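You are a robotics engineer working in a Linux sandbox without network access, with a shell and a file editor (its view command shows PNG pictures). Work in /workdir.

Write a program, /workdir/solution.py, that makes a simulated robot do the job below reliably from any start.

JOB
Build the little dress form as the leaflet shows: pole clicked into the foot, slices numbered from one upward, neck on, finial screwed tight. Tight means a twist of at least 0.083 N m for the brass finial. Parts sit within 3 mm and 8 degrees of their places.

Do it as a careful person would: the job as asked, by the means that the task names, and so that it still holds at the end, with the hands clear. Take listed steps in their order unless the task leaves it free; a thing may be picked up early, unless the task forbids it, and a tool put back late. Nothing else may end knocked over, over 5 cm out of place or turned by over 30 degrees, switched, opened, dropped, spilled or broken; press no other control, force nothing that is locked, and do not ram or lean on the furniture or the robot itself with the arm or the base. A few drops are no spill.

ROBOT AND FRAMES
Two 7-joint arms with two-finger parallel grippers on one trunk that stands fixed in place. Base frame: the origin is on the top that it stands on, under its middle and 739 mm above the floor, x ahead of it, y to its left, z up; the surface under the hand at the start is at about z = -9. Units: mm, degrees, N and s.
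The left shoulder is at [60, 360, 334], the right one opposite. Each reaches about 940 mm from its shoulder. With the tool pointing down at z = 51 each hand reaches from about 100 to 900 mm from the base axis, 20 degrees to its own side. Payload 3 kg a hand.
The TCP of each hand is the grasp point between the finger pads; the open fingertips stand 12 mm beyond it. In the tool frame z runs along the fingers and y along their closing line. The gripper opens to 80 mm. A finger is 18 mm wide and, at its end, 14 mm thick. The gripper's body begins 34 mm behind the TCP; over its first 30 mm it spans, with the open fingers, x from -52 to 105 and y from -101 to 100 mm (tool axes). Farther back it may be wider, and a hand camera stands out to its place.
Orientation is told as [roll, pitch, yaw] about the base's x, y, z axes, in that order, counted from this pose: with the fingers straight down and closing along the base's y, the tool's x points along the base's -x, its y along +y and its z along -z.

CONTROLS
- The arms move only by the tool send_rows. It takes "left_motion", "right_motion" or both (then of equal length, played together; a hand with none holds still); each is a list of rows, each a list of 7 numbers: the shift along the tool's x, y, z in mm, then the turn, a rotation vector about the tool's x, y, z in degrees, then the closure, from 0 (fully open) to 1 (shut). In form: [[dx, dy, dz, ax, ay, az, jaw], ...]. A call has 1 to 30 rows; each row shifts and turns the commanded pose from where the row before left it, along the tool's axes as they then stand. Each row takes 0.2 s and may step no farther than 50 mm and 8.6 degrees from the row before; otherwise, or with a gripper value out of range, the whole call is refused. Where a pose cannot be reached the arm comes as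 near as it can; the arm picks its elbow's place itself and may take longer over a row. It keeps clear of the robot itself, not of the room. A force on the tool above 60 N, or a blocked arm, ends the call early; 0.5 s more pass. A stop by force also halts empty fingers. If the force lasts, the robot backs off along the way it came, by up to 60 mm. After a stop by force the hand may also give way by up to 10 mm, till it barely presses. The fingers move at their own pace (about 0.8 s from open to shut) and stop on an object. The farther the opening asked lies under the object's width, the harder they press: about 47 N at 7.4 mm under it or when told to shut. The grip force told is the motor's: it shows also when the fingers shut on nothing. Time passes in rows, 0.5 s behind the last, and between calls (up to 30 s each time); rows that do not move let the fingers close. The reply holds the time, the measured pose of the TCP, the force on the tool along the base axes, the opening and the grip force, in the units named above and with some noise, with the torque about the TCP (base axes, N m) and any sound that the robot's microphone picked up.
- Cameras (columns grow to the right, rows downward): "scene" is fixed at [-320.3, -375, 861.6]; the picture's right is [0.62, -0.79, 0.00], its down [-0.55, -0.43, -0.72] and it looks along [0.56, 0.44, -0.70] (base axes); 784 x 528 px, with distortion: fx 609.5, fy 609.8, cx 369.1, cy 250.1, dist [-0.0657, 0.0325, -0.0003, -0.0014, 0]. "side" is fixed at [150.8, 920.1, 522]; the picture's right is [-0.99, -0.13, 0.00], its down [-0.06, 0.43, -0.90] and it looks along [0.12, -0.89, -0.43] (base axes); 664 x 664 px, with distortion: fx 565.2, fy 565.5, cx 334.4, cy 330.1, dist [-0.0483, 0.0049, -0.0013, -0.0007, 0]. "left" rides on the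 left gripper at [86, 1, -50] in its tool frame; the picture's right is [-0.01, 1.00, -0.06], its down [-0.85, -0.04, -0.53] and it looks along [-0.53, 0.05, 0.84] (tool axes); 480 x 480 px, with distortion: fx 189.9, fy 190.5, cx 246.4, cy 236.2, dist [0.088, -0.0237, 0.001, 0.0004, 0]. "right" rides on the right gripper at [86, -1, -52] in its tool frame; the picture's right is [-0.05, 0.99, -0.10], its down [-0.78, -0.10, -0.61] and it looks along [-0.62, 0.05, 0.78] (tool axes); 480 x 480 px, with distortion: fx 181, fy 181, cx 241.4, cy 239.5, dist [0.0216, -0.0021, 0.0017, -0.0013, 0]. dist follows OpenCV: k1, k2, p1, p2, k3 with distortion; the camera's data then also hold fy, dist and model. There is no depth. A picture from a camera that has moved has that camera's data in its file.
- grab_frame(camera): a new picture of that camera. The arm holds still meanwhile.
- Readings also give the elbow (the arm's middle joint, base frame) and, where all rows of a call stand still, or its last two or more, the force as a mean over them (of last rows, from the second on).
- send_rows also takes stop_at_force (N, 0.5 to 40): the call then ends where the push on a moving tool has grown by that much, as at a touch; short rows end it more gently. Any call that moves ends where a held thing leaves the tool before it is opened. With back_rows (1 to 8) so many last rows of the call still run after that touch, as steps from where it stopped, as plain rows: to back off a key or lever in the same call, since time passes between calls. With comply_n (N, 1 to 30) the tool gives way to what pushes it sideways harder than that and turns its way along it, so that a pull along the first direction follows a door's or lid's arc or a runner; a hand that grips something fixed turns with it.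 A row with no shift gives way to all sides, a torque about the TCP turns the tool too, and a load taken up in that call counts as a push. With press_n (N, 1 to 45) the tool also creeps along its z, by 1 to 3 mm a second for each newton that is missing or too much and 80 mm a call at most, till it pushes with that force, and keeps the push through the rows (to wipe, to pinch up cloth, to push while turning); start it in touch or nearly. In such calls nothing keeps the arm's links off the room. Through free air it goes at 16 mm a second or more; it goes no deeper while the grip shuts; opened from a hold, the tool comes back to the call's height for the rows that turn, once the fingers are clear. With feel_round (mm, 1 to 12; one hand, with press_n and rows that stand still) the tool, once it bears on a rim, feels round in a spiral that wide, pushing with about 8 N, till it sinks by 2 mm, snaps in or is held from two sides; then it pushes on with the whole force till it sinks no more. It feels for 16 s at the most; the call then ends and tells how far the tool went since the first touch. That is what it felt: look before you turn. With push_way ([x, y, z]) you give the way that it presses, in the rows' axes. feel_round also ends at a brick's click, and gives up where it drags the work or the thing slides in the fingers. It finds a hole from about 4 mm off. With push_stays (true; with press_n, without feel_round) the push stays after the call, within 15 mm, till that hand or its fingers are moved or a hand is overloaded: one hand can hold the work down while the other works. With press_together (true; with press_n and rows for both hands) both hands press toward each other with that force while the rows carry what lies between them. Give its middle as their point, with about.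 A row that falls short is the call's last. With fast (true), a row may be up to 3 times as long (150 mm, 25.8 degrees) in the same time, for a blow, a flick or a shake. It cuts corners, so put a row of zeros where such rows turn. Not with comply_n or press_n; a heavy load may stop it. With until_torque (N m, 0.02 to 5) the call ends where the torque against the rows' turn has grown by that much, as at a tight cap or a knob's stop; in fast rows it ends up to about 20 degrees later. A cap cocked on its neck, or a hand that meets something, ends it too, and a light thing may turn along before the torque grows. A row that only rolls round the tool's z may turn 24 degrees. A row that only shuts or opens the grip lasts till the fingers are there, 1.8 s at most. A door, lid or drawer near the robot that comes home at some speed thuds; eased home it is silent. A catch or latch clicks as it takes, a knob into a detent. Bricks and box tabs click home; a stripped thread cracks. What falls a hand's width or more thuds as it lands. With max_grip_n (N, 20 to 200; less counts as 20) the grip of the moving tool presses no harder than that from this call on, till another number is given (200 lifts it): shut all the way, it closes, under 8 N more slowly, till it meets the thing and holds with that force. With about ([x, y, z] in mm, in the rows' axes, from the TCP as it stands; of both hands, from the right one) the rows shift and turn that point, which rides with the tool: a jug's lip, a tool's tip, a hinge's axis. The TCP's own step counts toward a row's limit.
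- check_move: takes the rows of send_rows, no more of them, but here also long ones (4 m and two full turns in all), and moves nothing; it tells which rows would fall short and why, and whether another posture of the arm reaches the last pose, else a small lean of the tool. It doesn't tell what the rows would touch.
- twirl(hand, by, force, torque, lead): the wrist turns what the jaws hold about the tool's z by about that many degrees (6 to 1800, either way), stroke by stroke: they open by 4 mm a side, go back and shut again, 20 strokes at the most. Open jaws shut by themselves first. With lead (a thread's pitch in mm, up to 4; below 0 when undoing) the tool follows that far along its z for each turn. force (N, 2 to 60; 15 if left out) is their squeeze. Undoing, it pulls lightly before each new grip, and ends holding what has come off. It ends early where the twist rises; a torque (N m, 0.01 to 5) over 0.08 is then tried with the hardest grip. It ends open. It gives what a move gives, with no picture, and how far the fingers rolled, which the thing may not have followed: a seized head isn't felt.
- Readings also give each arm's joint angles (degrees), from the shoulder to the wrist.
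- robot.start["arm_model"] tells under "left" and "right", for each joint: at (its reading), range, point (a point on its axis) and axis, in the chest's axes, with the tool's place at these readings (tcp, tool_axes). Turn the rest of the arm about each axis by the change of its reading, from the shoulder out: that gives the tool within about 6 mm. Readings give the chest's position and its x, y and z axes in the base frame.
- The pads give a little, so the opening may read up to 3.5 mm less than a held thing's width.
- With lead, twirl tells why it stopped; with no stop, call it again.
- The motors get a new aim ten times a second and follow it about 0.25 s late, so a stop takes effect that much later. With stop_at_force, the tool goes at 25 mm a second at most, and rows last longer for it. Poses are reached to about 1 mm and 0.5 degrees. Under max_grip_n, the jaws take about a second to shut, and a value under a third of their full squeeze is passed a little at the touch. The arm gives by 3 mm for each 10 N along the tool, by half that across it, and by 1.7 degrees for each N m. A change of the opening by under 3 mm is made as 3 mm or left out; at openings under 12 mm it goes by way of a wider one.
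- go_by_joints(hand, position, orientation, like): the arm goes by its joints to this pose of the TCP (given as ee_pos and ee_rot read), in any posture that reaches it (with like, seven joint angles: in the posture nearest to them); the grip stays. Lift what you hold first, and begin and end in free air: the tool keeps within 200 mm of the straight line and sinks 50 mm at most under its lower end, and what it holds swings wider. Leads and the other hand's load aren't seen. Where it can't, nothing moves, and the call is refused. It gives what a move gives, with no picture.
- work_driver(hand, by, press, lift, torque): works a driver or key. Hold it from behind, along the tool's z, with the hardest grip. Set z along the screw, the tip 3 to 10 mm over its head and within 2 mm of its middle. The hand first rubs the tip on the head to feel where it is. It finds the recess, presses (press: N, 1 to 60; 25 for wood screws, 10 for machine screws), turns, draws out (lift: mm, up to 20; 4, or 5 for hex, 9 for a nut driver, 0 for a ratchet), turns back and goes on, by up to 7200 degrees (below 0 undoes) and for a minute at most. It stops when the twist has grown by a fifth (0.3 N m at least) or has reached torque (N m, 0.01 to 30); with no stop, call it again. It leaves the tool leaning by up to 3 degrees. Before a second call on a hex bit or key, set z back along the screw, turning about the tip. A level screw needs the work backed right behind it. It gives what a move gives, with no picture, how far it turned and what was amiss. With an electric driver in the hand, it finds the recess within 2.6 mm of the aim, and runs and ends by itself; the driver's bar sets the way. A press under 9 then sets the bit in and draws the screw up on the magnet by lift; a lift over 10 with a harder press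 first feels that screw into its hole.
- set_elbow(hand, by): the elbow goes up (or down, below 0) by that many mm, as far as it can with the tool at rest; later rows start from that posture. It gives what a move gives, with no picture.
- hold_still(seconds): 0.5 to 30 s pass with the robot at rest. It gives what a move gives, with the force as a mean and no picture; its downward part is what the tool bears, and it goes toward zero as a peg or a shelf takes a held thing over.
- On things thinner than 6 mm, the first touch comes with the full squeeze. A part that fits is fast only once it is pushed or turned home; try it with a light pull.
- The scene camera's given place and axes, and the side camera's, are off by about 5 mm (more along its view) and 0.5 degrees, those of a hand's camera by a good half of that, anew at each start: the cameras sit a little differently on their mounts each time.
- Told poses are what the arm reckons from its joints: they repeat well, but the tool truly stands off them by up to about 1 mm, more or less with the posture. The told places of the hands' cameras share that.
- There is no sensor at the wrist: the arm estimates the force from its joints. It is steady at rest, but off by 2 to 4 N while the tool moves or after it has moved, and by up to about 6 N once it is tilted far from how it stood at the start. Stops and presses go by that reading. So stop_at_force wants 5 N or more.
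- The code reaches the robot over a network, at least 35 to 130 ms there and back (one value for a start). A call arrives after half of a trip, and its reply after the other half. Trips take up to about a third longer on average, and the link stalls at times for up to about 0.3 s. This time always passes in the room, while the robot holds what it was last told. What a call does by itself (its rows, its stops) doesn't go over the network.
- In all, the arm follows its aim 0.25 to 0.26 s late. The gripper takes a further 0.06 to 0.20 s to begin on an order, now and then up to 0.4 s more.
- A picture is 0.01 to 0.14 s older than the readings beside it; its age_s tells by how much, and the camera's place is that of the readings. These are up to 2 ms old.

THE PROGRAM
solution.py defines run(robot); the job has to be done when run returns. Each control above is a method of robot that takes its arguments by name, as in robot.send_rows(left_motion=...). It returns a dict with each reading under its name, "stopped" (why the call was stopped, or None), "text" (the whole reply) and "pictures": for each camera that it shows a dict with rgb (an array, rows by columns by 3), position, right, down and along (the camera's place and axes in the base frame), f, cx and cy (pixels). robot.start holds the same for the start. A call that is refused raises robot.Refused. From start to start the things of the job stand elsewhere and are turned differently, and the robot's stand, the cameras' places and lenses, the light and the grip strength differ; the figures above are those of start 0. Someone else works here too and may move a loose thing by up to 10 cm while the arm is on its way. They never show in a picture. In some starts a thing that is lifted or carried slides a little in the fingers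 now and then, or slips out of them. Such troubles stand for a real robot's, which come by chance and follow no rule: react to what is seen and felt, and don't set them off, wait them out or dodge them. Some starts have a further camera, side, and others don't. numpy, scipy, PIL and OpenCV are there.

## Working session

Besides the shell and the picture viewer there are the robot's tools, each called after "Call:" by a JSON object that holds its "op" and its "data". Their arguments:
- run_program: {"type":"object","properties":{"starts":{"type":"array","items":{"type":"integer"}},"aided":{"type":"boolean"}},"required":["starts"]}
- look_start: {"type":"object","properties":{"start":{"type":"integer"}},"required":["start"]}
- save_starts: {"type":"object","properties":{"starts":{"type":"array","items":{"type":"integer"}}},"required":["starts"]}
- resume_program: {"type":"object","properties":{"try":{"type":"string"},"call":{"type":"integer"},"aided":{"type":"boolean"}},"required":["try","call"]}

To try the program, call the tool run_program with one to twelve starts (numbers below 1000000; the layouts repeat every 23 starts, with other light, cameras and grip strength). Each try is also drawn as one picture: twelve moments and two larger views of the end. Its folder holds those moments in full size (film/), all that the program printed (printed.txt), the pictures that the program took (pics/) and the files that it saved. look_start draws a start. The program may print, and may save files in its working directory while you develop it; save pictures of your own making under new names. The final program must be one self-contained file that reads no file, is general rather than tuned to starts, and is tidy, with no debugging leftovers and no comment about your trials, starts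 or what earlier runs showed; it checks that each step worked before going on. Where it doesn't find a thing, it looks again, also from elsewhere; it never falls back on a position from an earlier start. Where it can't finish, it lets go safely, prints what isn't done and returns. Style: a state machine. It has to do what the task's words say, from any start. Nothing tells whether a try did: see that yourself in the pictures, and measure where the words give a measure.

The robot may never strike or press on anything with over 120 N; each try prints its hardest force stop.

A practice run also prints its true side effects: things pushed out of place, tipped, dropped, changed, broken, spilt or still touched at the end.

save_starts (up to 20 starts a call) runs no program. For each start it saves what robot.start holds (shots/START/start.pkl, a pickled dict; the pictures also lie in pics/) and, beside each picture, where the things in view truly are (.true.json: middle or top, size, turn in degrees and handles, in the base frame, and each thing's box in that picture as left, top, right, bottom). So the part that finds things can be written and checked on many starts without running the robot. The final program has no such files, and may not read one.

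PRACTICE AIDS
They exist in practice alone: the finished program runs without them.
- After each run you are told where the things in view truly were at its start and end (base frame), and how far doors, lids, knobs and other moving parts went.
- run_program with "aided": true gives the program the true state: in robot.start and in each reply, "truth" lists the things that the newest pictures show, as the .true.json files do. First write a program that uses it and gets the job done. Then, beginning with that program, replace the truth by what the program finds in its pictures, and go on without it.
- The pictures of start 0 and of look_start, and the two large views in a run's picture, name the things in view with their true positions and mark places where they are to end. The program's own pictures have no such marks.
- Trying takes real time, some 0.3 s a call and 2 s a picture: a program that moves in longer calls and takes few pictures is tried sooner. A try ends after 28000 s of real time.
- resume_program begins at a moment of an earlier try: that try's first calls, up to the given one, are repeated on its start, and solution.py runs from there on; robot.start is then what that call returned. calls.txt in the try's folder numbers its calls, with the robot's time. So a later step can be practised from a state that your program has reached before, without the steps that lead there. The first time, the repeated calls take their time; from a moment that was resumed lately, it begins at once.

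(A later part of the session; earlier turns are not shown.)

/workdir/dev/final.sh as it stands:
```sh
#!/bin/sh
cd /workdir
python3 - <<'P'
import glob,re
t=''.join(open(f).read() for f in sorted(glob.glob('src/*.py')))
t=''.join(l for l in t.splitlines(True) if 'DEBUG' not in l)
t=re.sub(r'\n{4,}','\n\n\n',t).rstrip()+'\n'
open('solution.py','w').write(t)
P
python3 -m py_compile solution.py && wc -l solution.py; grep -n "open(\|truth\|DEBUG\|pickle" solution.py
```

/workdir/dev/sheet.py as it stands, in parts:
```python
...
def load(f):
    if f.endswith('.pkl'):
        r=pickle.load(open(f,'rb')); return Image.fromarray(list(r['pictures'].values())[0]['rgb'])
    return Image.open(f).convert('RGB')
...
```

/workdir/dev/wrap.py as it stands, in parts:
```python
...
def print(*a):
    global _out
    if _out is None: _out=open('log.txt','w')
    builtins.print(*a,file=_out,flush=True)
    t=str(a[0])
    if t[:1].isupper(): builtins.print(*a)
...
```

```bash
cd /workdir; ./py <<'E'
H=pickle.load(open('dev/hopf.pkl','rb'))
F=[h for p,h in zip(H,H[1:]) if p['state']=='fetch' and h['state'] in('line_up','set_down')]
j=np.array([abs(h['q0'][4]) for h in F]); print(len(F),np.histogram(j,[0,30,45,60,75,90,110,130,170])[0])
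for h in F:
    if abs(h['q0'][4])>75: print(h['run'],h['i'],h['state'],np.round(h['q0']),np.round(h['p0']),'REFUSED'*(h['q1'] is None))
E
grep -c "no clear way" runs/0[4-8]*/printed.txt | grep -v ":0"; uptime
```

```text
1350 [1120   97   54   35   15   12   14    3]
040_start1 272 set_down [  4.  11.   1. 147. 120.  12.  65.] [ 481. -363.   87.] 
044_start1013 150 line_up [ 46.  22.   1. 134.  95.  10.  64.] [445. -17.  78.] 
051_start1032 145 line_up [ 70.   7.   2. 164. 130.  38.   9.] [116.  26.  63.] 
053_start1036 230 set_down [  6.  11.  -1. 148. 122.  12.  64.] [ 474. -365.   86.] 
053_start1038 348 set_down [ 25.  15.   1. 142. 104.  15.  23.] [ 487. -182.   83.] 
053_start1041 244 set_down [  9.  -0.  -0. 166.  87.  27.   4.] [ 360. -300.   78.] 
053_start1043 60 line_up [ -7.  -4.   1. 171. 125.   7.  34.] [ 291. -436.   79.] 
053_start1043 242 set_down [  6.   5.  -8. 158. -77.  28. -11.] [ 424. -388.   84.] 
059_start1066 60 line_up [ -7.  -4.   0. 172. 124.   8.  35.] [ 290. -436.   80.] 
059_start1066 249 set_down [ -1.   5.  -0. 158. -77.  28. -11.] [ 424. -389.   85.] 
059_start1068 350 line_up [  66.   19.  -21.  140.  125.   10. -130.] [426.  91.  78.] 
061_start1072 310 line_up [  45.    5.    2.  149.  103.    8. -130.] [402. -80. 133.] 
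061_start1072 677 set_down [  4.  -2.   6. 173.  85.   1.  87.] [326. 401.  82.] 
061_start1076 200 line_up [ 76.  38.   4. 109.  84.  15.  70.] [ 210. -288.   73.] 
061_start1078 109 line_up [ 81.   6.   3. 159. 123.  16.  27.] [117.  30.  68.] 
061_start1078 237 line_up [ 36.   5.   2. 161.  88.  12.  52.] [354. 185.  77.] 
061_start1082 196 set_down [  4.  10.   0. 149. 122.  12.  65.] [ 473. -365.   87.] 
062_start1088 175 line_up [ 42.   1.   4. 170. 106.   1.  68.] [ 283. -244.   73.] 
062_start1088 282 line_up [ 24.   3.   5. 168.  84.   2.  79.] [345. 290.  73.] 
063_start1099 211 line_up [ 76.  38.   4. 109.  84.  15.  70.] [ 209. -287.   73.] 
063_start1101 102 line_up [ 82.   6.   2. 159. 123.  16.  28.] [118.  29.  69.] 
063_start1105 237 set_down [  5.  10.  -1. 148. 122.  12.  65.] [ 473. -366.   87.] 
063_start1118 143 set_down [  58.   -0.    4.  169. -109.   42.  -32.] [266. 123.  88.] 
064_start1107 241 set_down [ 27.  15.  -1. 143. 104.  15.  23.] [ 486. -184.   83.] 
064_start1112 204 set_down [  6.   5.  -7. 158. -77.  28. -11.] [ 423. -387.   86.] 
067_start1122 233 line_up [ 76.  38.   4. 109.  83.  16.  70.] [ 210. -287.   74.] 
085_start1157 337 set_down [  42.    5.   -0.  160.   79.   26. -148.] [ 305. -125.   70.] REFUSED
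085_start1157 567 line_up [ 44.   1.  20. 170.  87.   3.  74.] [ 246. -154.   74.] 
085_start1160 227 line_up [ 38.   4.   1. 159.  77.  31.  55.] [ 314. -114.   85.] 
085_start1160 405 line_up [  34.    5.    0.  154. -122.   12.   16.] [ 351. -118.   94.] 
085_start1160 652 line_up [ 32.   6.   2. 157.  94.  18.  45.] [ 380. -166.   86.] 
085_start1160 747 set_down [ 71.  31.   2. 117. 108.  22.  30.] [241. 234.  83.] 
085_start1160 1033 set_down [ 23.  16.   1. 145. -96.   7. -61.] [ 433. -126.   74.] 
085_start1162 269 set_down [ 72.  45.   2.  95. 136.  11.  21.] [293. 310.  70.] 
085_start1162 607 line_up [ -2.   1.  -9. 163.  95.  24.   0.] [ 385. -419.   83.] 
085_start1165 751 set_down [  3.  13.   0. 147. 114.  14.  66.] [ 488. -365.   79.] 
087_start1155 794 set_down [  24.   17.    1.  140. -116.   12.  -28.] [ 458. -126.   78.] 
087_start1158 284 set_down [   6.    7.   -1.  156.   99.   18. -139.] [ 435. -345.   78.] REFUSED
087_start1158 666 set_down [  7.   5.  -8. 158. -77.  28. -12.] [ 424. -388.   86.] 
087_start1158 725 set_down [  68.   19.    4.  137. -106.   24.  -20.] [ 222. -118.   83.] 
087_start1159 594 set_down [102. -38. -57. 167. 122. -30.  30.] [ 273. -214.  165.] REFUSED
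087_start1161 305 set_down [  40.   11.   -2.  151.  136.   12. -151.] [ 378. -158.   70.] 
087_start1161 473 line_up [-17.  60.  58. 119. -79.  20.  35.] [ 461. -105.   86.] 
087_start1161 548 set_down [  37.    9.   -0.  154.  123.   14. -148.] [ 372. -168.   71.] REFUSED
runs/051_start1026/printed.txt:1
runs/070_start1122/printed.txt:2
runs/071_start1111/printed.txt:7
runs/072_start1111/printed.txt:3
runs/073_start1111/printed.txt:3
runs/074_start1111/printed.txt:6
runs/078_start1146/printed.txt:5
runs/085_start1162/printed.txt:1
runs/085_start1165/printed.txt:2
runs/087_start1159/printed.txt:10
 10:49:49 up 1 day,  3:43,  0 users,  load average: 0.37, 0.39, 0.28
```

```bash
cd /workdir && dev/final.sh; wc solution.py; awk '{ if (length($0) > 130) print FNR }' solution.py; ls dev/keep; diff dev/keep/final_w14a.py solution.py
```

```text
2109 solution.py
  2109  13303 105892 solution.py
final_043.py
final_066.py
final_w13a.py
final_w13b.py
final_w14a.py
src_edge
src_w10a
src_w11a
src_w11b
src_w12a
src_w13a
src_w13b
src_w5
src_w6
src_w7
src_w9
942a943,952
> def stray_guesses(name, views, room):
>     """For each spot where something unknown lies, on the floor or higher, the ways that a part may rest there."""
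>     for rise in (0, SLICE_HEIGHT - 2, SHAPES["holder"].height):
>         layout = Map(views, room.board[2, 3] + 10 + rise, (-100, 800))
>         warm = layout.without(layout.small_fry(layout.warm), room.others("holder" if rise else name), 5)
>         for size in [LARGE] * (name in SLICES) + [SMALL]:
>             for spot in room.near_board(layout.peaks(warm, *size), 60 if rise else 320)[:4 if rise else 8]:
>                 yield [body.at(moved(body.T, rise * UP)) for body in tumbled(name, spot, room)]
> 
> 
944,948c954,960
<     """A part that has rolled far from the board, or stands on its edge and so looks small; None if there is none."""
<     layout = Map(views, room.board[2, 3] + 10, (-100, 800))
<     warm = layout.without(layout.small_fry(layout.warm), room.things.values(), 5)
<     spots = [room.near_board(layout.peaks(warm, *size), 320)[:8] for size in [LARGE] * (name in SLICES) + [SMALL]]
<     return find_tumbled(views, room, [name], np.vstack(spots), 0).get(name)
---
>     """A part that has rolled far, stands on its edge and so looks small, or lies on top of something; None if there is none."""
>     found = []
>     for guesses in stray_guesses(name, views, room):
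>         found.append(best_guess(guesses, views, room))
>         if likeliest(found, 0.75):
>             break
>     return likeliest(found, 0.55)
1266a1279,1283
>     def touches(self, body):
>         """Whether the fingers are about as near to a body as to bear on it."""
>         fingers = finger_balls(self.width)
>         return body.gap(apply(self.T, fingers[:, :3]), fingers[:, 3]).min() < 5
> 
1324,1325c1341,1342
<                 if rise or share:
<                     poses.append(moved(T if rise < 100 else tool_pose(T[:3, 3], (0, 0, yaw)), share * inward + [0, 0, rise]))
---
>                 leans = [T] * bool(rise or share) + [tool_pose(T[:3, 3], (0, 0, yaw))] * int(rise > 100 and tilt_of(T) > 5)
>                 poses += [moved(lean, share * inward + [0, 0, rise]) for lean in leans]
1338a1356,1358
>         if self.held:  # on a long move that begins or ends low with a load, the robot may take a way of its own
>             low = self.chain.forward(nodes)[:, 2, 3] < 165
>             costs += 1000 * (low | low[:, None]) * (cdist(nodes, nodes, "chebyshev") > 45)
1592a1613,1614
>     if hold in (Hold.SIDES, Hold.SNUG) and body.outline[:, 2].min() > room.board[2, 3] + 10:
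>         pads[:, :3, 3] += 2.5 * body.T[2, :3]  # the fingertips stay clear of the thing that it lies on
1897c1919
<         if arm.slide(lifted) or not arm.ease_down(moved(down, -7 * UP)) or abs(arm.T[2, 3] - down[2, 3]) > 5:
---
>         if arm.slide(lifted) or not arm.ease_down(moved(down, -7 * UP)) or not arm.touches(body):
2025c2047,2051
<         arm.rise(form.world((TIP + (50 if self.part == "finial" else 34)) * UP)[2] - arm.aim[2, 3])
---
>         low, height = arm.aim, form.world((TIP + (50 if self.part == "finial" else 34)) * UP)[2] - arm.aim[2, 3]
>         if arm.rise(height, 5, stop_at_force=9):  # the part clings to a finger, and the form would come up with it
>             arm.slide(low, 5)
>             arm.set_jaws(80)
>             arm.rise(height, 5)
```

```bash
cd /workdir && cp solution.py dev/keep/final_w15a.py && cp -r src dev/keep/src_w15a && python3 -m py_compile solution.py && grep -n -i "open(\|pickle\|truth\|imwrite" solution.py | head; md5sum solution.py
```

```text
30c7ba82b7170e1e9311fe9ba168c0fa  solution.py
```

Call:
{"op": "run_program", "data": {"starts": [1168,1169,1170,1171,1172,1173,1174,1175,1176,1177,1178,1179]}}

```text
start 1168: the program ran to its end; ended at 786 s after 448 calls; force stops 0; side effects: none; picture: runs/089_start1168/film.png
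truly, at the start (base frame, mm): iron foot middle [331.0, 14.0, 31.0], turned -114.0 degrees; number one slice middle [284.0, -158.0, 10.0], turned -104.0 degrees; number two slice middle [257.0, 183.0, 10.0], turned 86.0 degrees; number three slice middle [104.0, -51.0, 4.0], turned -142.0 degrees; number four slice middle [507.0, 298.0, 10.0], turned 65.0 degrees; number five slice middle [432.0, -34.0, 10.0], turned 3.0 degrees; number six slice middle [439.0, 70.0, 10.0], turned 109.0 degrees; number seven slice middle [203.0, -320.0, 10.0], turned -89.0 degrees; number eight slice middle [371.0, -257.0, 10.0], turned -55.0 degrees; wooden neck middle [390.0, 321.0, 11.0], turned 98.0 degrees; flat pole middle [397.0, -125.0, 94.0], turned 76.0 degrees; brass finial middle [306.0, 331.0, 17.0], turned 9.0 degrees; leaflet middle [595.0, -76.0, 129.0], turned -105.0 degrees; orange t-shirt middle [426.0, 516.0, 27.0], its own corners (two of the hem, then the upper outer ends) [[430.0, 480.0, 3.0], [440.0, 505.0, -3.0], [522.0, 552.0, -3.0], [320.0, 513.0, -3.0]], the middle of its top edge [418.0, 563.0, -2.0], 21% lying open; blue work board middle [332.0, 3.0, 11.0], turned -104.0 degrees
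truly, at the end (base frame, mm): iron foot middle [331.0, 14.0, 31.0], turned -120.0 degrees; number one slice middle [332.0, 14.0, 67.0], turned 60.0 degrees; number two slice middle [332.0, 14.0, 83.0], turned 60.0 degrees; number three slice middle [332.0, 14.0, 99.0], turned -119.0 degrees; number four slice middle [332.0, 14.0, 114.0], turned 61.0 degrees; number five slice middle [332.0, 14.0, 130.0], turned 60.0 degrees; number six slice middle [332.0, 14.0, 146.0], turned 60.0 degrees; number seven slice middle [332.0, 14.0, 162.0], turned -120.0 degrees; number eight slice middle [331.0, 14.0, 177.0], turned -120.0 degrees; wooden neck middle [332.0, 14.0, 194.0], turned 59.0 degrees; flat pole middle [331.0, 14.0, 126.0], turned 60.0 degrees; brass finial middle [331.0, 14.0, 219.0], turned -82.0 degrees
SET_DOWN: the left arm was stopped on its way: stopped (left hand): the held thing left the tool; the commanded pose is now the measured one
The finial has taken a twist of at least 0.22 N m.
The dress form is built.

start 1169: the program ran to its end; ended at 626 s after 392 calls; force stops 0; side effects: none; picture: runs/089_start1169/film.png
truly, at the start (base frame, mm): iron foot middle [298.0, -140.0, 31.0], turned -113.0 degrees; number one slice middle [431.0, -440.0, 10.0], turned -10.0 degrees; number two slice middle [358.0, 3.0, 10.0], turned 115.0 degrees; number three slice middle [137.0, -158.0, 5.0], turned 89.0 degrees; number four slice middle [450.0, -61.0, 10.0], turned 11.0 degrees; number five slice middle [220.0, 98.0, 10.0], turned -72.0 degrees; number six slice middle [207.0, -40.0, 10.0], turned -25.0 degrees; number seven slice middle [356.0, -344.0, 10.0], turned 76.0 degrees; number eight slice middle [272.0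, -494.0, 10.0], turned 177.0 degrees; wooden neck middle [259.0, 140.0, 11.0], turned 29.0 degrees; flat pole middle [415.0, -270.0, 94.0], turned 86.0 degrees; brass finial middle [386.0, 181.0, 17.0], turned 45.0 degrees; leaflet middle [594.0, -174.0, 129.0], turned -94.0 degrees; blue work board middle [330.0, -155.0, 12.0], turned -94.0 degrees
truly, at the end (base frame, mm): iron foot middle [298.0, -141.0, 31.0], turned -118.0 degrees; number one slice middle [298.0, -141.0, 68.0], turned -120.0 degrees; number two slice middle [298.0, -141.0, 83.0], turned 63.0 degrees; number three slice middle [298.0, -141.0, 99.0], turned -119.0 degrees; number four slice middle [298.0, -141.0, 115.0], turned -117.0 degrees; number five slice middle [298.0, -141.0, 130.0], turned -117.0 degrees; number six slice middle [298.0, -141.0, 146.0], turned -118.0 degrees; number seven slice middle [298.0, -141.0, 162.0], turned 61.0 degrees; number eight slice middle [298.0, -141.0, 177.0], turned 61.0 degrees; wooden neck middle [298.0, -141.0, 194.0], turned 62.0 degrees; flat pole middle [298.0, -141.0, 126.0], turned 61.0 degrees; brass finial middle [298.0, -141.0, 220.0], turned 52.0 degrees; leaflet middle [594.0, -174.0, 129.0], turned -94.0 degrees; orange t-shirt middle [335.0, 367.0, 27.0], its own corners (two of the hem, then the upper outer ends) [[346.0, 332.0, 3.0], [351.0, 358.0, -2.0], [424.0, 418.0, -2.0], [232.0, 346.0, -2.0]], the middle of its top edge [320.0, 412.0, -2.0], 21% lying open
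The finial has taken a twist of at least 0.53 N m.
The dress form is built.

start 1170: the program ran to its end; ended at 789 s after 449 calls; force stops 0; side effects: none; picture: runs/089_start1170/film.png
truly, at the start (base frame, mm): iron foot middle [387.0, 41.0, 28.0], turned -42.0 degrees; number one slice middle [246.0, -117.0, 9.0], turned -137.0 degrees; number two slice middle [483.0, 352.0, 7.0], turned 75.0 degrees; number three slice middle [105.0, 4.0, 3.0], turned 65.0 degrees; number four slice middle [344.0, 361.0, 8.0], turned 29.0 degrees; number five slice middle [331.0, -133.0, 9.0], turned -138.0 degrees; number six slice middle [460.0, 163.0, 9.0], turned -137.0 degrees; number seven slice middle [355.0, 161.0, 9.0], turned 90.0 degrees; number eight slice middle [231.0, -220.0, 9.0], turned 175.0 degrees; wooden neck middle [290.0, 156.0, 10.0], turned 120.0 degrees; flat pole middle [418.0, -92.0, 89.0], turned 82.0 degrees; brass finial middle [406.0, 293.0, 15.0], turned 173.0 degrees; leaflet middle [619.0, 56.0, 128.0], turned -100.0 degrees; orange t-shirt middle [386.0, 544.0, 26.0], its own corners (two of the hem, then the upper outer ends) [[395.0, 508.0, 2.0], [402.0, 535.0, -3.0], [478.0, 589.0, -4.0], [282.0, 531.0, -3.0]], the middle of its top edge [374.0, 590.0, -3.0], 21% lying open
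truly, at the end (base frame, mm): iron foot middle [388.0, 40.0, 28.0], turned -43.0 degrees; number one slice middle [388.0, 40.0, 63.0], turned 137.0 degrees; number two slice middle [388.0, 40.0, 78.0], turned -43.0 degrees; number three slice middle [388.0, 40.0, 93.0], turned -43.0 degrees; number four slice middle [388.0, 40.0, 108.0], turned -40.0 degrees; number five slice middle [388.0, 40.0, 124.0], turned 139.0 degrees; number six slice middle [388.0, 40.0, 139.0], turned 137.0 degrees; number seven slice middle [387.0, 40.0, 154.0], turned 137.0 degrees; number eight slice middle [388.0, 40.0, 169.0], turned 137.0 degrees; wooden neck middle [388.0, 40.0, 185.0], turned 138.0 degrees; flat pole middle [388.0, 40.0, 119.0], turned 137.0 degrees; brass finial middle [388.0, 40.0, 209.0], turned 123.0 degrees
LOWER: slice 3 did not go onto the form
FETCH: the fingers missed slice 8
The finial has taken a twist of at least 0.13 N m.
The dress form is built.

start 1171: the program ran to its end; ended at 719 s after 442 calls; force stops 1, the hardest at 78 N; side effects: none; picture: runs/089_start1171/film.png
truly, at the start (base frame, mm): iron foot middle [371.0, -68.0, 26.0], turned 104.0 degrees; number one slice middle [334.0, 67.0, 6.0], turned 55.0 degrees; number two slice middle [307.0, -381.0, 6.0], turned -5.0 degrees; number three slice middle [197.0, -57.0, 5.0], turned 54.0 degrees; number four slice middle [271.0, 243.0, 6.0], turned -95.0 degrees; number five slice middle [450.0, 61.0, 6.0], turned -16.0 degrees; number six slice middle [370.0, -219.0, 6.0], turned 64.0 degrees; number seven slice middle [245.0, 91.0, 6.0], turned -84.0 degrees; number eight slice middle [503.0, -396.0, 6.0], turned -173.0 degrees; wooden neck middle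 [225.0, 175.0, 7.0], turned -157.0 degrees; flat pole middle [447.0, -177.0, 90.0], turned 91.0 degrees; brass finial middle [394.0, 246.0, 12.0], turned -33.0 degrees; leaflet middle [622.0, -44.0, 124.0], turned -85.0 degrees; blue work board middle [348.0, -73.0, 7.0], turned -87.0 degrees
truly, at the end (base frame, mm): iron foot middle [371.0, -67.0, 26.0], turned 103.0 degrees; number one slice middle [371.0, -67.0, 63.0], turned 107.0 degrees; number two slice middle [371.0, -67.0, 79.0], turned -74.0 degrees; number three slice middle [371.0, -67.0, 94.0], turned 104.0 degrees; number four slice middle [371.0, -67.0, 110.0], turned -76.0 degrees; number five slice middle [371.0, -67.0, 126.0], turned -73.0 degrees; number six slice middle [371.0, -68.0, 142.0], turned 103.0 degrees; number seven slice middle [371.0, -68.0, 158.0], turned -76.0 degrees; number eight slice middle [371.0, -68.0, 174.0], turned -76.0 degrees; wooden neck middle [371.0, -67.0, 190.0], turned -78.0 degrees; flat pole middle [371.0, -67.0, 122.0], turned 104.0 degrees; brass finial middle [371.0, -67.0, 216.0], turned 2.0 degrees
FETCH: slice 4 is not where it was
The finial has taken a twist of at least 0.56 N m.
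The dress form is built.

start 1172: the program ran to its end; ended at 695 s after 427 calls; force stops 0; side effects: none; picture: runs/089_start1172/film.png
truly, at the start (base frame, mm): iron foot middle [375.0, -2.0, 33.0], turned -86.0 degrees; number one slice middle [454.0, 357.0, 12.0], turned 122.0 degrees; number two slice middle [399.0, 137.0, 13.0], turned -116.0 degrees; number three slice middle [223.0, -100.0, 11.0], turned 100.0 degrees; number four slice middle [454.0, 84.0, 13.0], turned -149.0 degrees; number five slice middle [261.0, 314.0, 13.0], turned -98.0 degrees; number six slice middle [389.0, -318.0, 13.0], turned -179.0 degrees; number seven slice middle [351.0, -165.0, 13.0], turned -86.0 degrees; number eight slice middle [477.0, -262.0, 13.0], turned 33.0 degrees; wooden neck middle [376.0, 326.0, 14.0], turned -150.0 degrees; flat pole middle [465.0, -93.0, 95.0], turned 91.0 degrees; brass finial middle [338.0, 293.0, 20.0], turned -156.0 degrees; leaflet middle [641.0, 81.0, 132.0], turned -91.0 degrees; blue work board middle [371.0, 10.0, 14.0], turned -89.0 degrees
truly, at the end (base frame, mm): iron foot middle [375.0, -2.0, 33.0], turned -86.0 degrees; number one slice middle [375.0, -2.0, 69.0], turned 93.0 degrees; number two slice middle [375.0, -2.0, 84.0], turned -88.0 degrees; number three slice middle [376.0, -2.0, 99.0], turned -86.0 degrees; number four slice middle [375.0, -2.0, 114.0], turned -87.0 degrees; number five slice middle [376.0, -2.0, 130.0], turned -86.0 degrees; number six slice middle [375.0, -3.0, 145.0], turned 93.0 degrees; number seven slice middle [375.0, -3.0, 160.0], turned -86.0 degrees; number eight slice middle [375.0, -3.0, 176.0], turned -86.0 degrees; wooden neck middle [375.0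, -2.0, 192.0], turned 94.0 degrees; flat pole middle [375.0, -2.0, 126.0], turned 94.0 degrees; brass finial middle [375.0, -2.0, 217.0], turned -49.0 degrees
The finial has taken a twist of at least 0.28 N m.
The dress form is built.

start 1173: the program ran to its end; ended at 904 s after 532 calls; force stops 0; side effects: none; picture: runs/089_start1173/film.png
truly, at the start (base frame, mm): iron foot middle [291.0, -13.0, 24.0], turned -95.0 degrees; number one slice middle [263.0, -360.0, 2.0], turned 82.0 degrees; number two slice middle [271.0, -119.0, 5.0], turned -117.0 degrees; number three slice middle [125.0, 56.0, -1.0], turned 97.0 degrees; number four slice middle [334.0, 298.0, 5.0], turned -1.0 degrees; number five slice middle [387.0, 18.0, 5.0], turned -6.0 degrees; number six slice middle [376.0, 141.0, 5.0], turned 179.0 degrees; number seven slice middle [219.0, 293.0, 5.0], turned -166.0 degrees; number eight slice middle [153.0, -220.0, 5.0], turned 77.0 degrees; wooden neck middle [485.0, 309.0, 3.0], turned -7.0 degrees; flat pole middle [359.0, -116.0, 84.0], turned 79.0 degrees; brass finial middle [440.0, 288.0, 11.0], turned -16.0 degrees; leaflet middle [557.0, -68.0, 124.0], turned -102.0 degrees; orange t-shirt middle [359.0, 520.0, 22.0], its own corners (two of the hem, then the upper outer ends) [[366.0, 484.0, -2.0], [374.0, 510.0, -7.0], [453.0, 560.0, -8.0], [254.0, 512.0, -7.0]], the middle of its top edge [349.0, 566.0, -7.0], 21% lying open; blue work board middle [292.0, 2.0, 6.0], turned -101.0 degrees; red tape gun middle [331.0, 729.0, 20.0], turned 13.0 degrees
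truly, at the end (base frame, mm): iron foot middle [292.0, -10.0, 24.0], turned -124.0 degrees; number one slice middle [292.0, -10.0, 59.0], turned 59.0 degrees; number two slice middle [292.0, -10.0, 74.0], turned -123.0 degrees; number three slice middle [292.0, -9.0, 89.0], turned -124.0 degrees; number four slice middle [293.0, -10.0, 103.0], turned 56.0 degrees; number five slice middle [292.0, -10.0, 118.0], turned 56.0 degrees; number six slice middle [292.0, -10.0, 133.0], turned 54.0 degrees; number seven slice middle [293.0, -10.0, 148.0], turned 57.0 degrees; number eight slice middle [293.0, -10.0, 163.0], turned 57.0 degrees; wooden neck middle [292.0, -10.0, 179.0], turned 55.0 degrees; flat pole middle [292.0, -10.0, 114.0], turned 56.0 degrees; brass finial middle [292.0, -10.0, 203.0], turned 58.0 degrees
FETCH: slice 3 did not come up
LINE_UP: the left arm was stopped on its way: stopped (left hand): the held thing left the tool; the commanded pose is now the measured one
The finial has taken a twist of at least 0.12 N m.
The dress form is built.

start 1174: the program ran to its end; ended at 721 s after 428 calls; force stops 0; side effects: none; picture: runs/089_start1174/film.png
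truly, at the start (base frame, mm): iron foot middle [322.0, -90.0, 33.0], turned 19.0 degrees; number one slice middle [373.0, -372.0, 12.0], turned 34.0 degrees; number two slice middle [281.0, 117.0, 12.0], turned -58.0 degrees; number three slice middle [202.0, -127.0, 10.0], turned -173.0 degrees; number four slice middle [504.0, 198.0, 11.0], turned -157.0 degrees; number five slice middle [451.0, -1.0, 12.0], turned -89.0 degrees; number six slice middle [377.0, -226.0, 12.0], turned -91.0 degrees; number seven slice middle [419.0, 97.0, 12.0], turned -74.0 degrees; number eight slice middle [486.0, -329.0, 12.0], turned 93.0 degrees; wooden neck middle [422.0, 211.0, 13.0], turned 35.0 degrees; flat pole middle [464.0, -181.0, 97.0], turned -87.0 degrees; brass finial middle [206.0, 213.0, 19.0], turned 128.0 degrees; leaflet middle [627.0, -161.0, 131.0], turned -87.0 degrees
truly, at the end (base frame, mm): iron foot middle [324.0, -90.0, 33.0], turned 19.0 degrees; number one slice middle [325.0, -90.0, 70.0], turned 18.0 degrees; number two slice middle [324.0, -90.0, 85.0], turned -163.0 degrees; number three slice middle [324.0, -90.0, 101.0], turned -160.0 degrees; number four slice middle [324.0, -90.0, 117.0], turned -163.0 degrees; number five slice middle [324.0, -90.0, 133.0], turned -161.0 degrees; number six slice middle [324.0, -90.0, 148.0], turned 21.0 degrees; number seven slice middle [325.0, -89.0, 164.0], turned -163.0 degrees; number eight slice middle [325.0, -89.0, 180.0], turned -163.0 degrees; wooden neck middle [325.0, -89.0, 197.0], turned 17.0 degrees; flat pole middle [324.0, -90.0, 128.0], turned 18.0 degrees; brass finial middle [324.0, -89.0, 223.0], turned -161.0 degrees; leaflet middle [627.0, -161.0, 131.0], turned -87.0 degrees
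FETCH: slice 6 is not where it was
The finial has taken a twist of at least 0.17 N m.
The dress form is built.

start 1175: the program ran to its end; ended at 619 s after 395 calls; force stops 0; side effects: none; picture: runs/089_start1175/film.png
truly, at the start (base frame, mm): iron foot middle [395.0, -51.0, 26.0], turned -1.0 degrees; number one slice middle [218.0, -55.0, 7.0], turned 89.0 degrees; number two slice middle [348.0, -250.0, 7.0], turned 47.0 degrees; number three slice middle [245.0, 48.0, 7.0], turned -88.0 degrees; number four slice middle [372.0, 233.0, 7.0], turned -45.0 degrees; number five slice middle [445.0, 140.0, 7.0], turned -41.0 degrees; number six slice middle [365.0, 68.0, 7.0], turned 138.0 degrees; number seven slice middle [219.0, -235.0, 7.0], turned -5.0 degrees; number eight slice middle [337.0, -414.0, 4.0], turned -107.0 degrees; wooden neck middle [439.0, 258.0, 8.0], turned 28.0 degrees; flat pole middle [423.0, -167.0, 86.0], turned -88.0 degrees; brass finial middle [479.0, 221.0, 13.0], turned 104.0 degrees; leaflet middle [615.0, -129.0, 126.0], turned -98.0 degrees; orange t-shirt middle [359.0, 440.0, 24.0], its own corners (two of the hem, then the upper outer ends) [[370.0, 405.0, 0.0], [375.0, 431.0, -5.0], [448.0, 491.0, -5.0], [256.0, 418.0, -5.0]], the middle of its top edge [344.0, 484.0, -5.0], 21% lying open; blue work board middle [341.0, -60.0, 8.0], turned -93.0 degrees
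truly, at the end (base frame, mm): iron foot middle [396.0, -51.0, 26.0], turned -1.0 degrees; number one slice middle [396.0, -51.0, 61.0], turned 3.0 degrees; number two slice middle [396.0, -51.0, 75.0], turned 3.0 degrees; number three slice middle [396.0, -51.0, 90.0], turned 179.0 degrees; number four slice middle [396.0, -50.0, 105.0], turned -1.0 degrees; number five slice middle [396.0, -50.0, 120.0], turned -1.0 degrees; number six slice middle [396.0, -51.0, 135.0], turned 179.0 degrees; number seven slice middle [396.0, -51.0, 149.0], turned -2.0 degrees; number eight slice middle [396.0, -50.0, 164.0], turned -1.0 degrees; wooden neck middle [396.0, -51.0, 180.0], turned -2.0 degrees; flat pole middle [396.0, -51.0, 116.0], turned -1.0 degrees; brass finial middle [396.0, -51.0, 204.0], turned -62.0 degrees
The finial has taken a twist of at least 0.09 N m.
The dress form is built.

start 1176: the program ran to its end; ended at 634 s after 389 calls; force stops 0; side effects: none; picture: runs/089_start1176/film.png
truly, at the start (base frame, mm): iron foot middle [368.0, 106.0, 29.0], turned -148.0 degrees; number one slice middle [420.0, 274.0, 8.0], turned -173.0 degrees; number two slice middle [305.0, 246.0, 8.0], turned -92.0 degrees; number three slice middle [218.0, 0.0, 8.0], turned -114.0 degrees; number four slice middle [206.0, 315.0, 8.0], turned -132.0 degrees; number five slice middle [393.0, -37.0, 8.0], turned 150.0 degrees; number six slice middle [319.0, -217.0, 8.0], turned 128.0 degrees; number seven slice middle [204.0, 395.0, 8.0], turned 7.0 degrees; number eight slice middle [524.0, -177.0, 8.0], turned -11.0 degrees; wooden neck middle [392.0, 414.0, 9.0], turned 175.0 degrees; flat pole middle [458.0, -2.0, 93.0], turned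 -84.0 degrees; brass finial middle [246.0, 247.0, 15.0], turned -127.0 degrees; leaflet middle [612.0, 177.0, 126.0], turned -83.0 degrees; orange t-shirt middle [262.0, 611.0, 24.0], its own corners (two of the hem, then the upper outer ends) [[279.0, 578.0, 0.0], [280.0, 605.0, -5.0], [340.0, 677.0, -5.0], [164.0, 572.0, -5.0]], the middle of its top edge [239.0, 652.0, -4.0], 21% lying open
truly, at the end (base frame, mm): iron foot middle [367.0, 106.0, 29.0], turned -148.0 degrees; number one slice middle [367.0, 106.0, 66.0], turned -148.0 degrees; number two slice middle [367.0, 106.0, 81.0], turned -147.0 degrees; number three slice middle [367.0, 106.0, 97.0], turned -148.0 degrees; number four slice middle [367.0, 106.0, 113.0], turned -148.0 degrees; number five slice middle [367.0, 106.0, 129.0], turned -148.0 degrees; number six slice middle [367.0, 105.0, 145.0], turned -148.0 degrees; number seven slice middle [367.0, 106.0, 161.0], turned 31.0 degrees; number eight slice middle [367.0, 106.0, 177.0], turned 31.0 degrees; wooden neck middle [367.0, 106.0, 194.0], turned -148.0 degrees; flat pole middle [367.0, 106.0, 125.0], turned -148.0 degrees; brass finial middle [367.0, 106.0, 219.0], turned 162.0 degrees; leaflet middle [612.0, 177.0, 126.0], turned -83.0 degrees
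The finial has taken a twist of at least 0.22 N m.
The dress form is built.

start 1177: the program ran to its end; ended at 748 s after 465 calls; force stops 0; side effects: none; picture: runs/089_start1177/film.png
truly, at the start (base frame, mm): iron foot middle [334.0, 4.0, 29.0], turned -179.0 degrees; number one slice middle [432.0, -175.0, 9.0], turned -126.0 degrees; number two slice middle [226.0, 159.0, 8.0], turned -115.0 degrees; number three slice middle [453.0, -26.0, 9.0], turned 0.0 degrees; number four slice middle [370.0, 208.0, 9.0], turned -149.0 degrees; number five slice middle [472.0, 140.0, 9.0], turned 155.0 degrees; number six slice middle [244.0, -215.0, 9.0], turned 46.0 degrees; number seven slice middle [261.0, -89.0, 9.0], turned 80.0 degrees; number eight slice middle [415.0, -340.0, 9.0], turned 48.0 degrees; wooden neck middle [290.0, 297.0, 10.0], turned 41.0 degrees; flat pole middle [445.0, -113.0, 89.0], turned 85.0 degrees; brass finial middle [247.0, 325.0, 14.0], turned -128.0 degrees; leaflet middle [638.0, -47.0, 129.0], turned -94.0 degrees; blue work board middle [364.0, -3.0, 11.0], turned -95.0 degrees; orange t-shirt middle [373.0, 519.0, 27.0], its own corners (two of the hem, then the upper outer ends) [[384.0, 484.0, 3.0], [389.0, 510.0, -2.0], [463.0, 569.0, -3.0], [270.0, 499.0, -2.0]], the middle of its top edge [359.0, 564.0, -2.0], 21% lying open
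truly, at the end (base frame, mm): iron foot middle [334.0, 5.0, 29.0], turned -180.0 degrees; number one slice middle [335.0, 5.0, 63.0], turned -179.0 degrees; number two slice middle [334.0, 5.0, 78.0], turned 180.0 degrees; number three slice middle [334.0, 5.0, 93.0], turned -1.0 degrees; number four slice middle [334.0, 5.0, 108.0], turned -178.0 degrees; number five slice middle [334.0, 5.0, 123.0], turned 178.0 degrees; number six slice middle [335.0, 5.0, 137.0], turned 0.0 degrees; number seven slice middle [334.0, 5.0, 152.0], turned 0.0 degrees; number eight slice middle [334.0, 5.0, 167.0], turned 180.0 degrees; wooden neck middle [334.0, 5.0, 183.0], turned 0.0 degrees; flat pole middle [334.0, 5.0, 119.0], turned 180.0 degrees; brass finial middle [334.0, 5.0, 207.0], turned 176.0 degrees
FETCH: the hand was stopped on the way down to slice 1
FETCH: slice 3 did not come up
The finial has taken a twist of at least 0.18 N m.
The dress form is built.

start 1178: the program ran to its end; ended at 730 s after 430 calls; force stops 0; side effects: none; picture: runs/089_start1178/film.png
truly, at the start (base frame, mm): iron foot middle [307.0, 14.0, 25.0], turned -3.0 degrees; number one slice middle [318.0, -149.0, 5.0], turned 116.0 degrees; number two slice middle [219.0, 213.0, 4.0], turned -68.0 degrees; number three slice middle [188.0, -55.0, 5.0], turned 86.0 degrees; number four slice middle [444.0, 29.0, 5.0], turned 82.0 degrees; number five slice middle [360.0, 224.0, 5.0], turned 136.0 degrees; number six slice middle [215.0, -251.0, 5.0], turned 22.0 degrees; number seven slice middle [393.0, 142.0, 5.0], turned -112.0 degrees; number eight slice middle [418.0, -277.0, 5.0], turned -64.0 degrees; wooden neck middle [312.0, 322.0, 6.0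], turned -63.0 degrees; flat pole middle [411.0, -100.0, 85.0], turned 81.0 degrees; brass finial middle [447.0, 311.0, 12.0], turned 13.0 degrees; leaflet middle [601.0, -25.0, 125.0], turned -99.0 degrees; orange t-shirt middle [389.0, 536.0, 23.0], its own corners (two of the hem, then the upper outer ends) [[397.0, 500.0, -1.0], [404.0, 526.0, -7.0], [482.0, 579.0, -7.0], [284.0, 524.0, -7.0]], the middle of its top edge [378.0, 582.0, -6.0], 21% lying open; blue work board middle [339.0, 16.0, 7.0], turned -99.0 degrees
truly, at the end (base frame, mm): iron foot middle [306.0, 15.0, 25.0], turned -4.0 degrees; number one slice middle [306.0, 15.0, 60.0], turned 175.0 degrees; number two slice middle [306.0, 15.0, 75.0], turned 180.0 degrees; number three slice middle [306.0, 15.0, 90.0], turned -4.0 degrees; number four slice middle [306.0, 14.0, 104.0], turned -4.0 degrees; number five slice middle [306.0, 15.0, 119.0], turned 176.0 degrees; number six slice middle [306.0, 15.0, 134.0], turned -4.0 degrees; number seven slice middle [307.0, 15.0, 149.0], turned 177.0 degrees; number eight slice middle [307.0, 15.0, 164.0], turned -3.0 degrees; wooden neck middle [306.0, 15.0, 180.0], turned -3.0 degrees; flat pole middle [306.0, 15.0, 115.0], turned 177.0 degrees; brass finial middle [306.0, 15.0, 205.0], turned 61.0 degrees
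The finial has taken a twist of at least 0.21 N m.
The dress form is built.

start 1179: the program ran to its end; ended at 669 s after 397 calls; force stops 0; side effects: none; picture: runs/089_start1179/film.png
truly, at the start (base frame, mm): iron foot middle [285.0, -44.0, 24.0], turned 6.0 degrees; number one slice middle [168.0, -106.0, 4.0], turned 135.0 degrees; number two slice middle [183.0, 235.0, 3.0], turned 114.0 degrees; number three slice middle [180.0, -271.0, 4.0], turned -145.0 degrees; number four slice middle [441.0, 144.0, 4.0], turned 68.0 degrees; number five slice middle [426.0, 287.0, 4.0], turned -80.0 degrees; number six slice middle [328.0, 190.0, 4.0], turned -165.0 degrees; number seven slice middle [306.0, -177.0, 4.0], turned -150.0 degrees; number eight slice middle [392.0, -282.0, 4.0], turned -172.0 degrees; wooden neck middle [237.0, 116.0, 5.0], turned 178.0 degrees; flat pole middle [373.0, -117.0, 84.0], turned 82.0 degrees; brass finial middle [234.0, 314.0, 11.0], turned 73.0 degrees; leaflet middle [561.0, -38.0, 124.0], turned -98.0 degrees; blue work board middle [299.0, -3.0, 5.0], turned -98.0 degrees
truly, at the end (base frame, mm): iron foot middle [285.0, -41.0, 24.0], turned -22.0 degrees; number one slice middle [285.0, -41.0, 58.0], turned 157.0 degrees; number two slice middle [285.0, -41.0, 73.0], turned -23.0 degrees; number three slice middle [285.0, -40.0, 88.0], turned 159.0 degrees; number four slice middle [285.0, -40.0, 103.0], turned -21.0 degrees; number five slice middle [285.0, -41.0, 118.0], turned 158.0 degrees; number six slice middle [285.0, -41.0, 133.0], turned 158.0 degrees; number seven slice middle [285.0, -41.0, 148.0], turned 158.0 degrees; number eight slice middle [285.0, -40.0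, 163.0], turned -23.0 degrees; wooden neck middle [285.0, -40.0, 179.0], turned 158.0 degrees; flat pole middle [285.0, -41.0, 114.0], turned 157.0 degrees; brass finial middle [285.0, -41.0, 203.0], turned 96.0 degrees
The finial has taken a twist of at least 0.22 N m.
The dress form is built.
```

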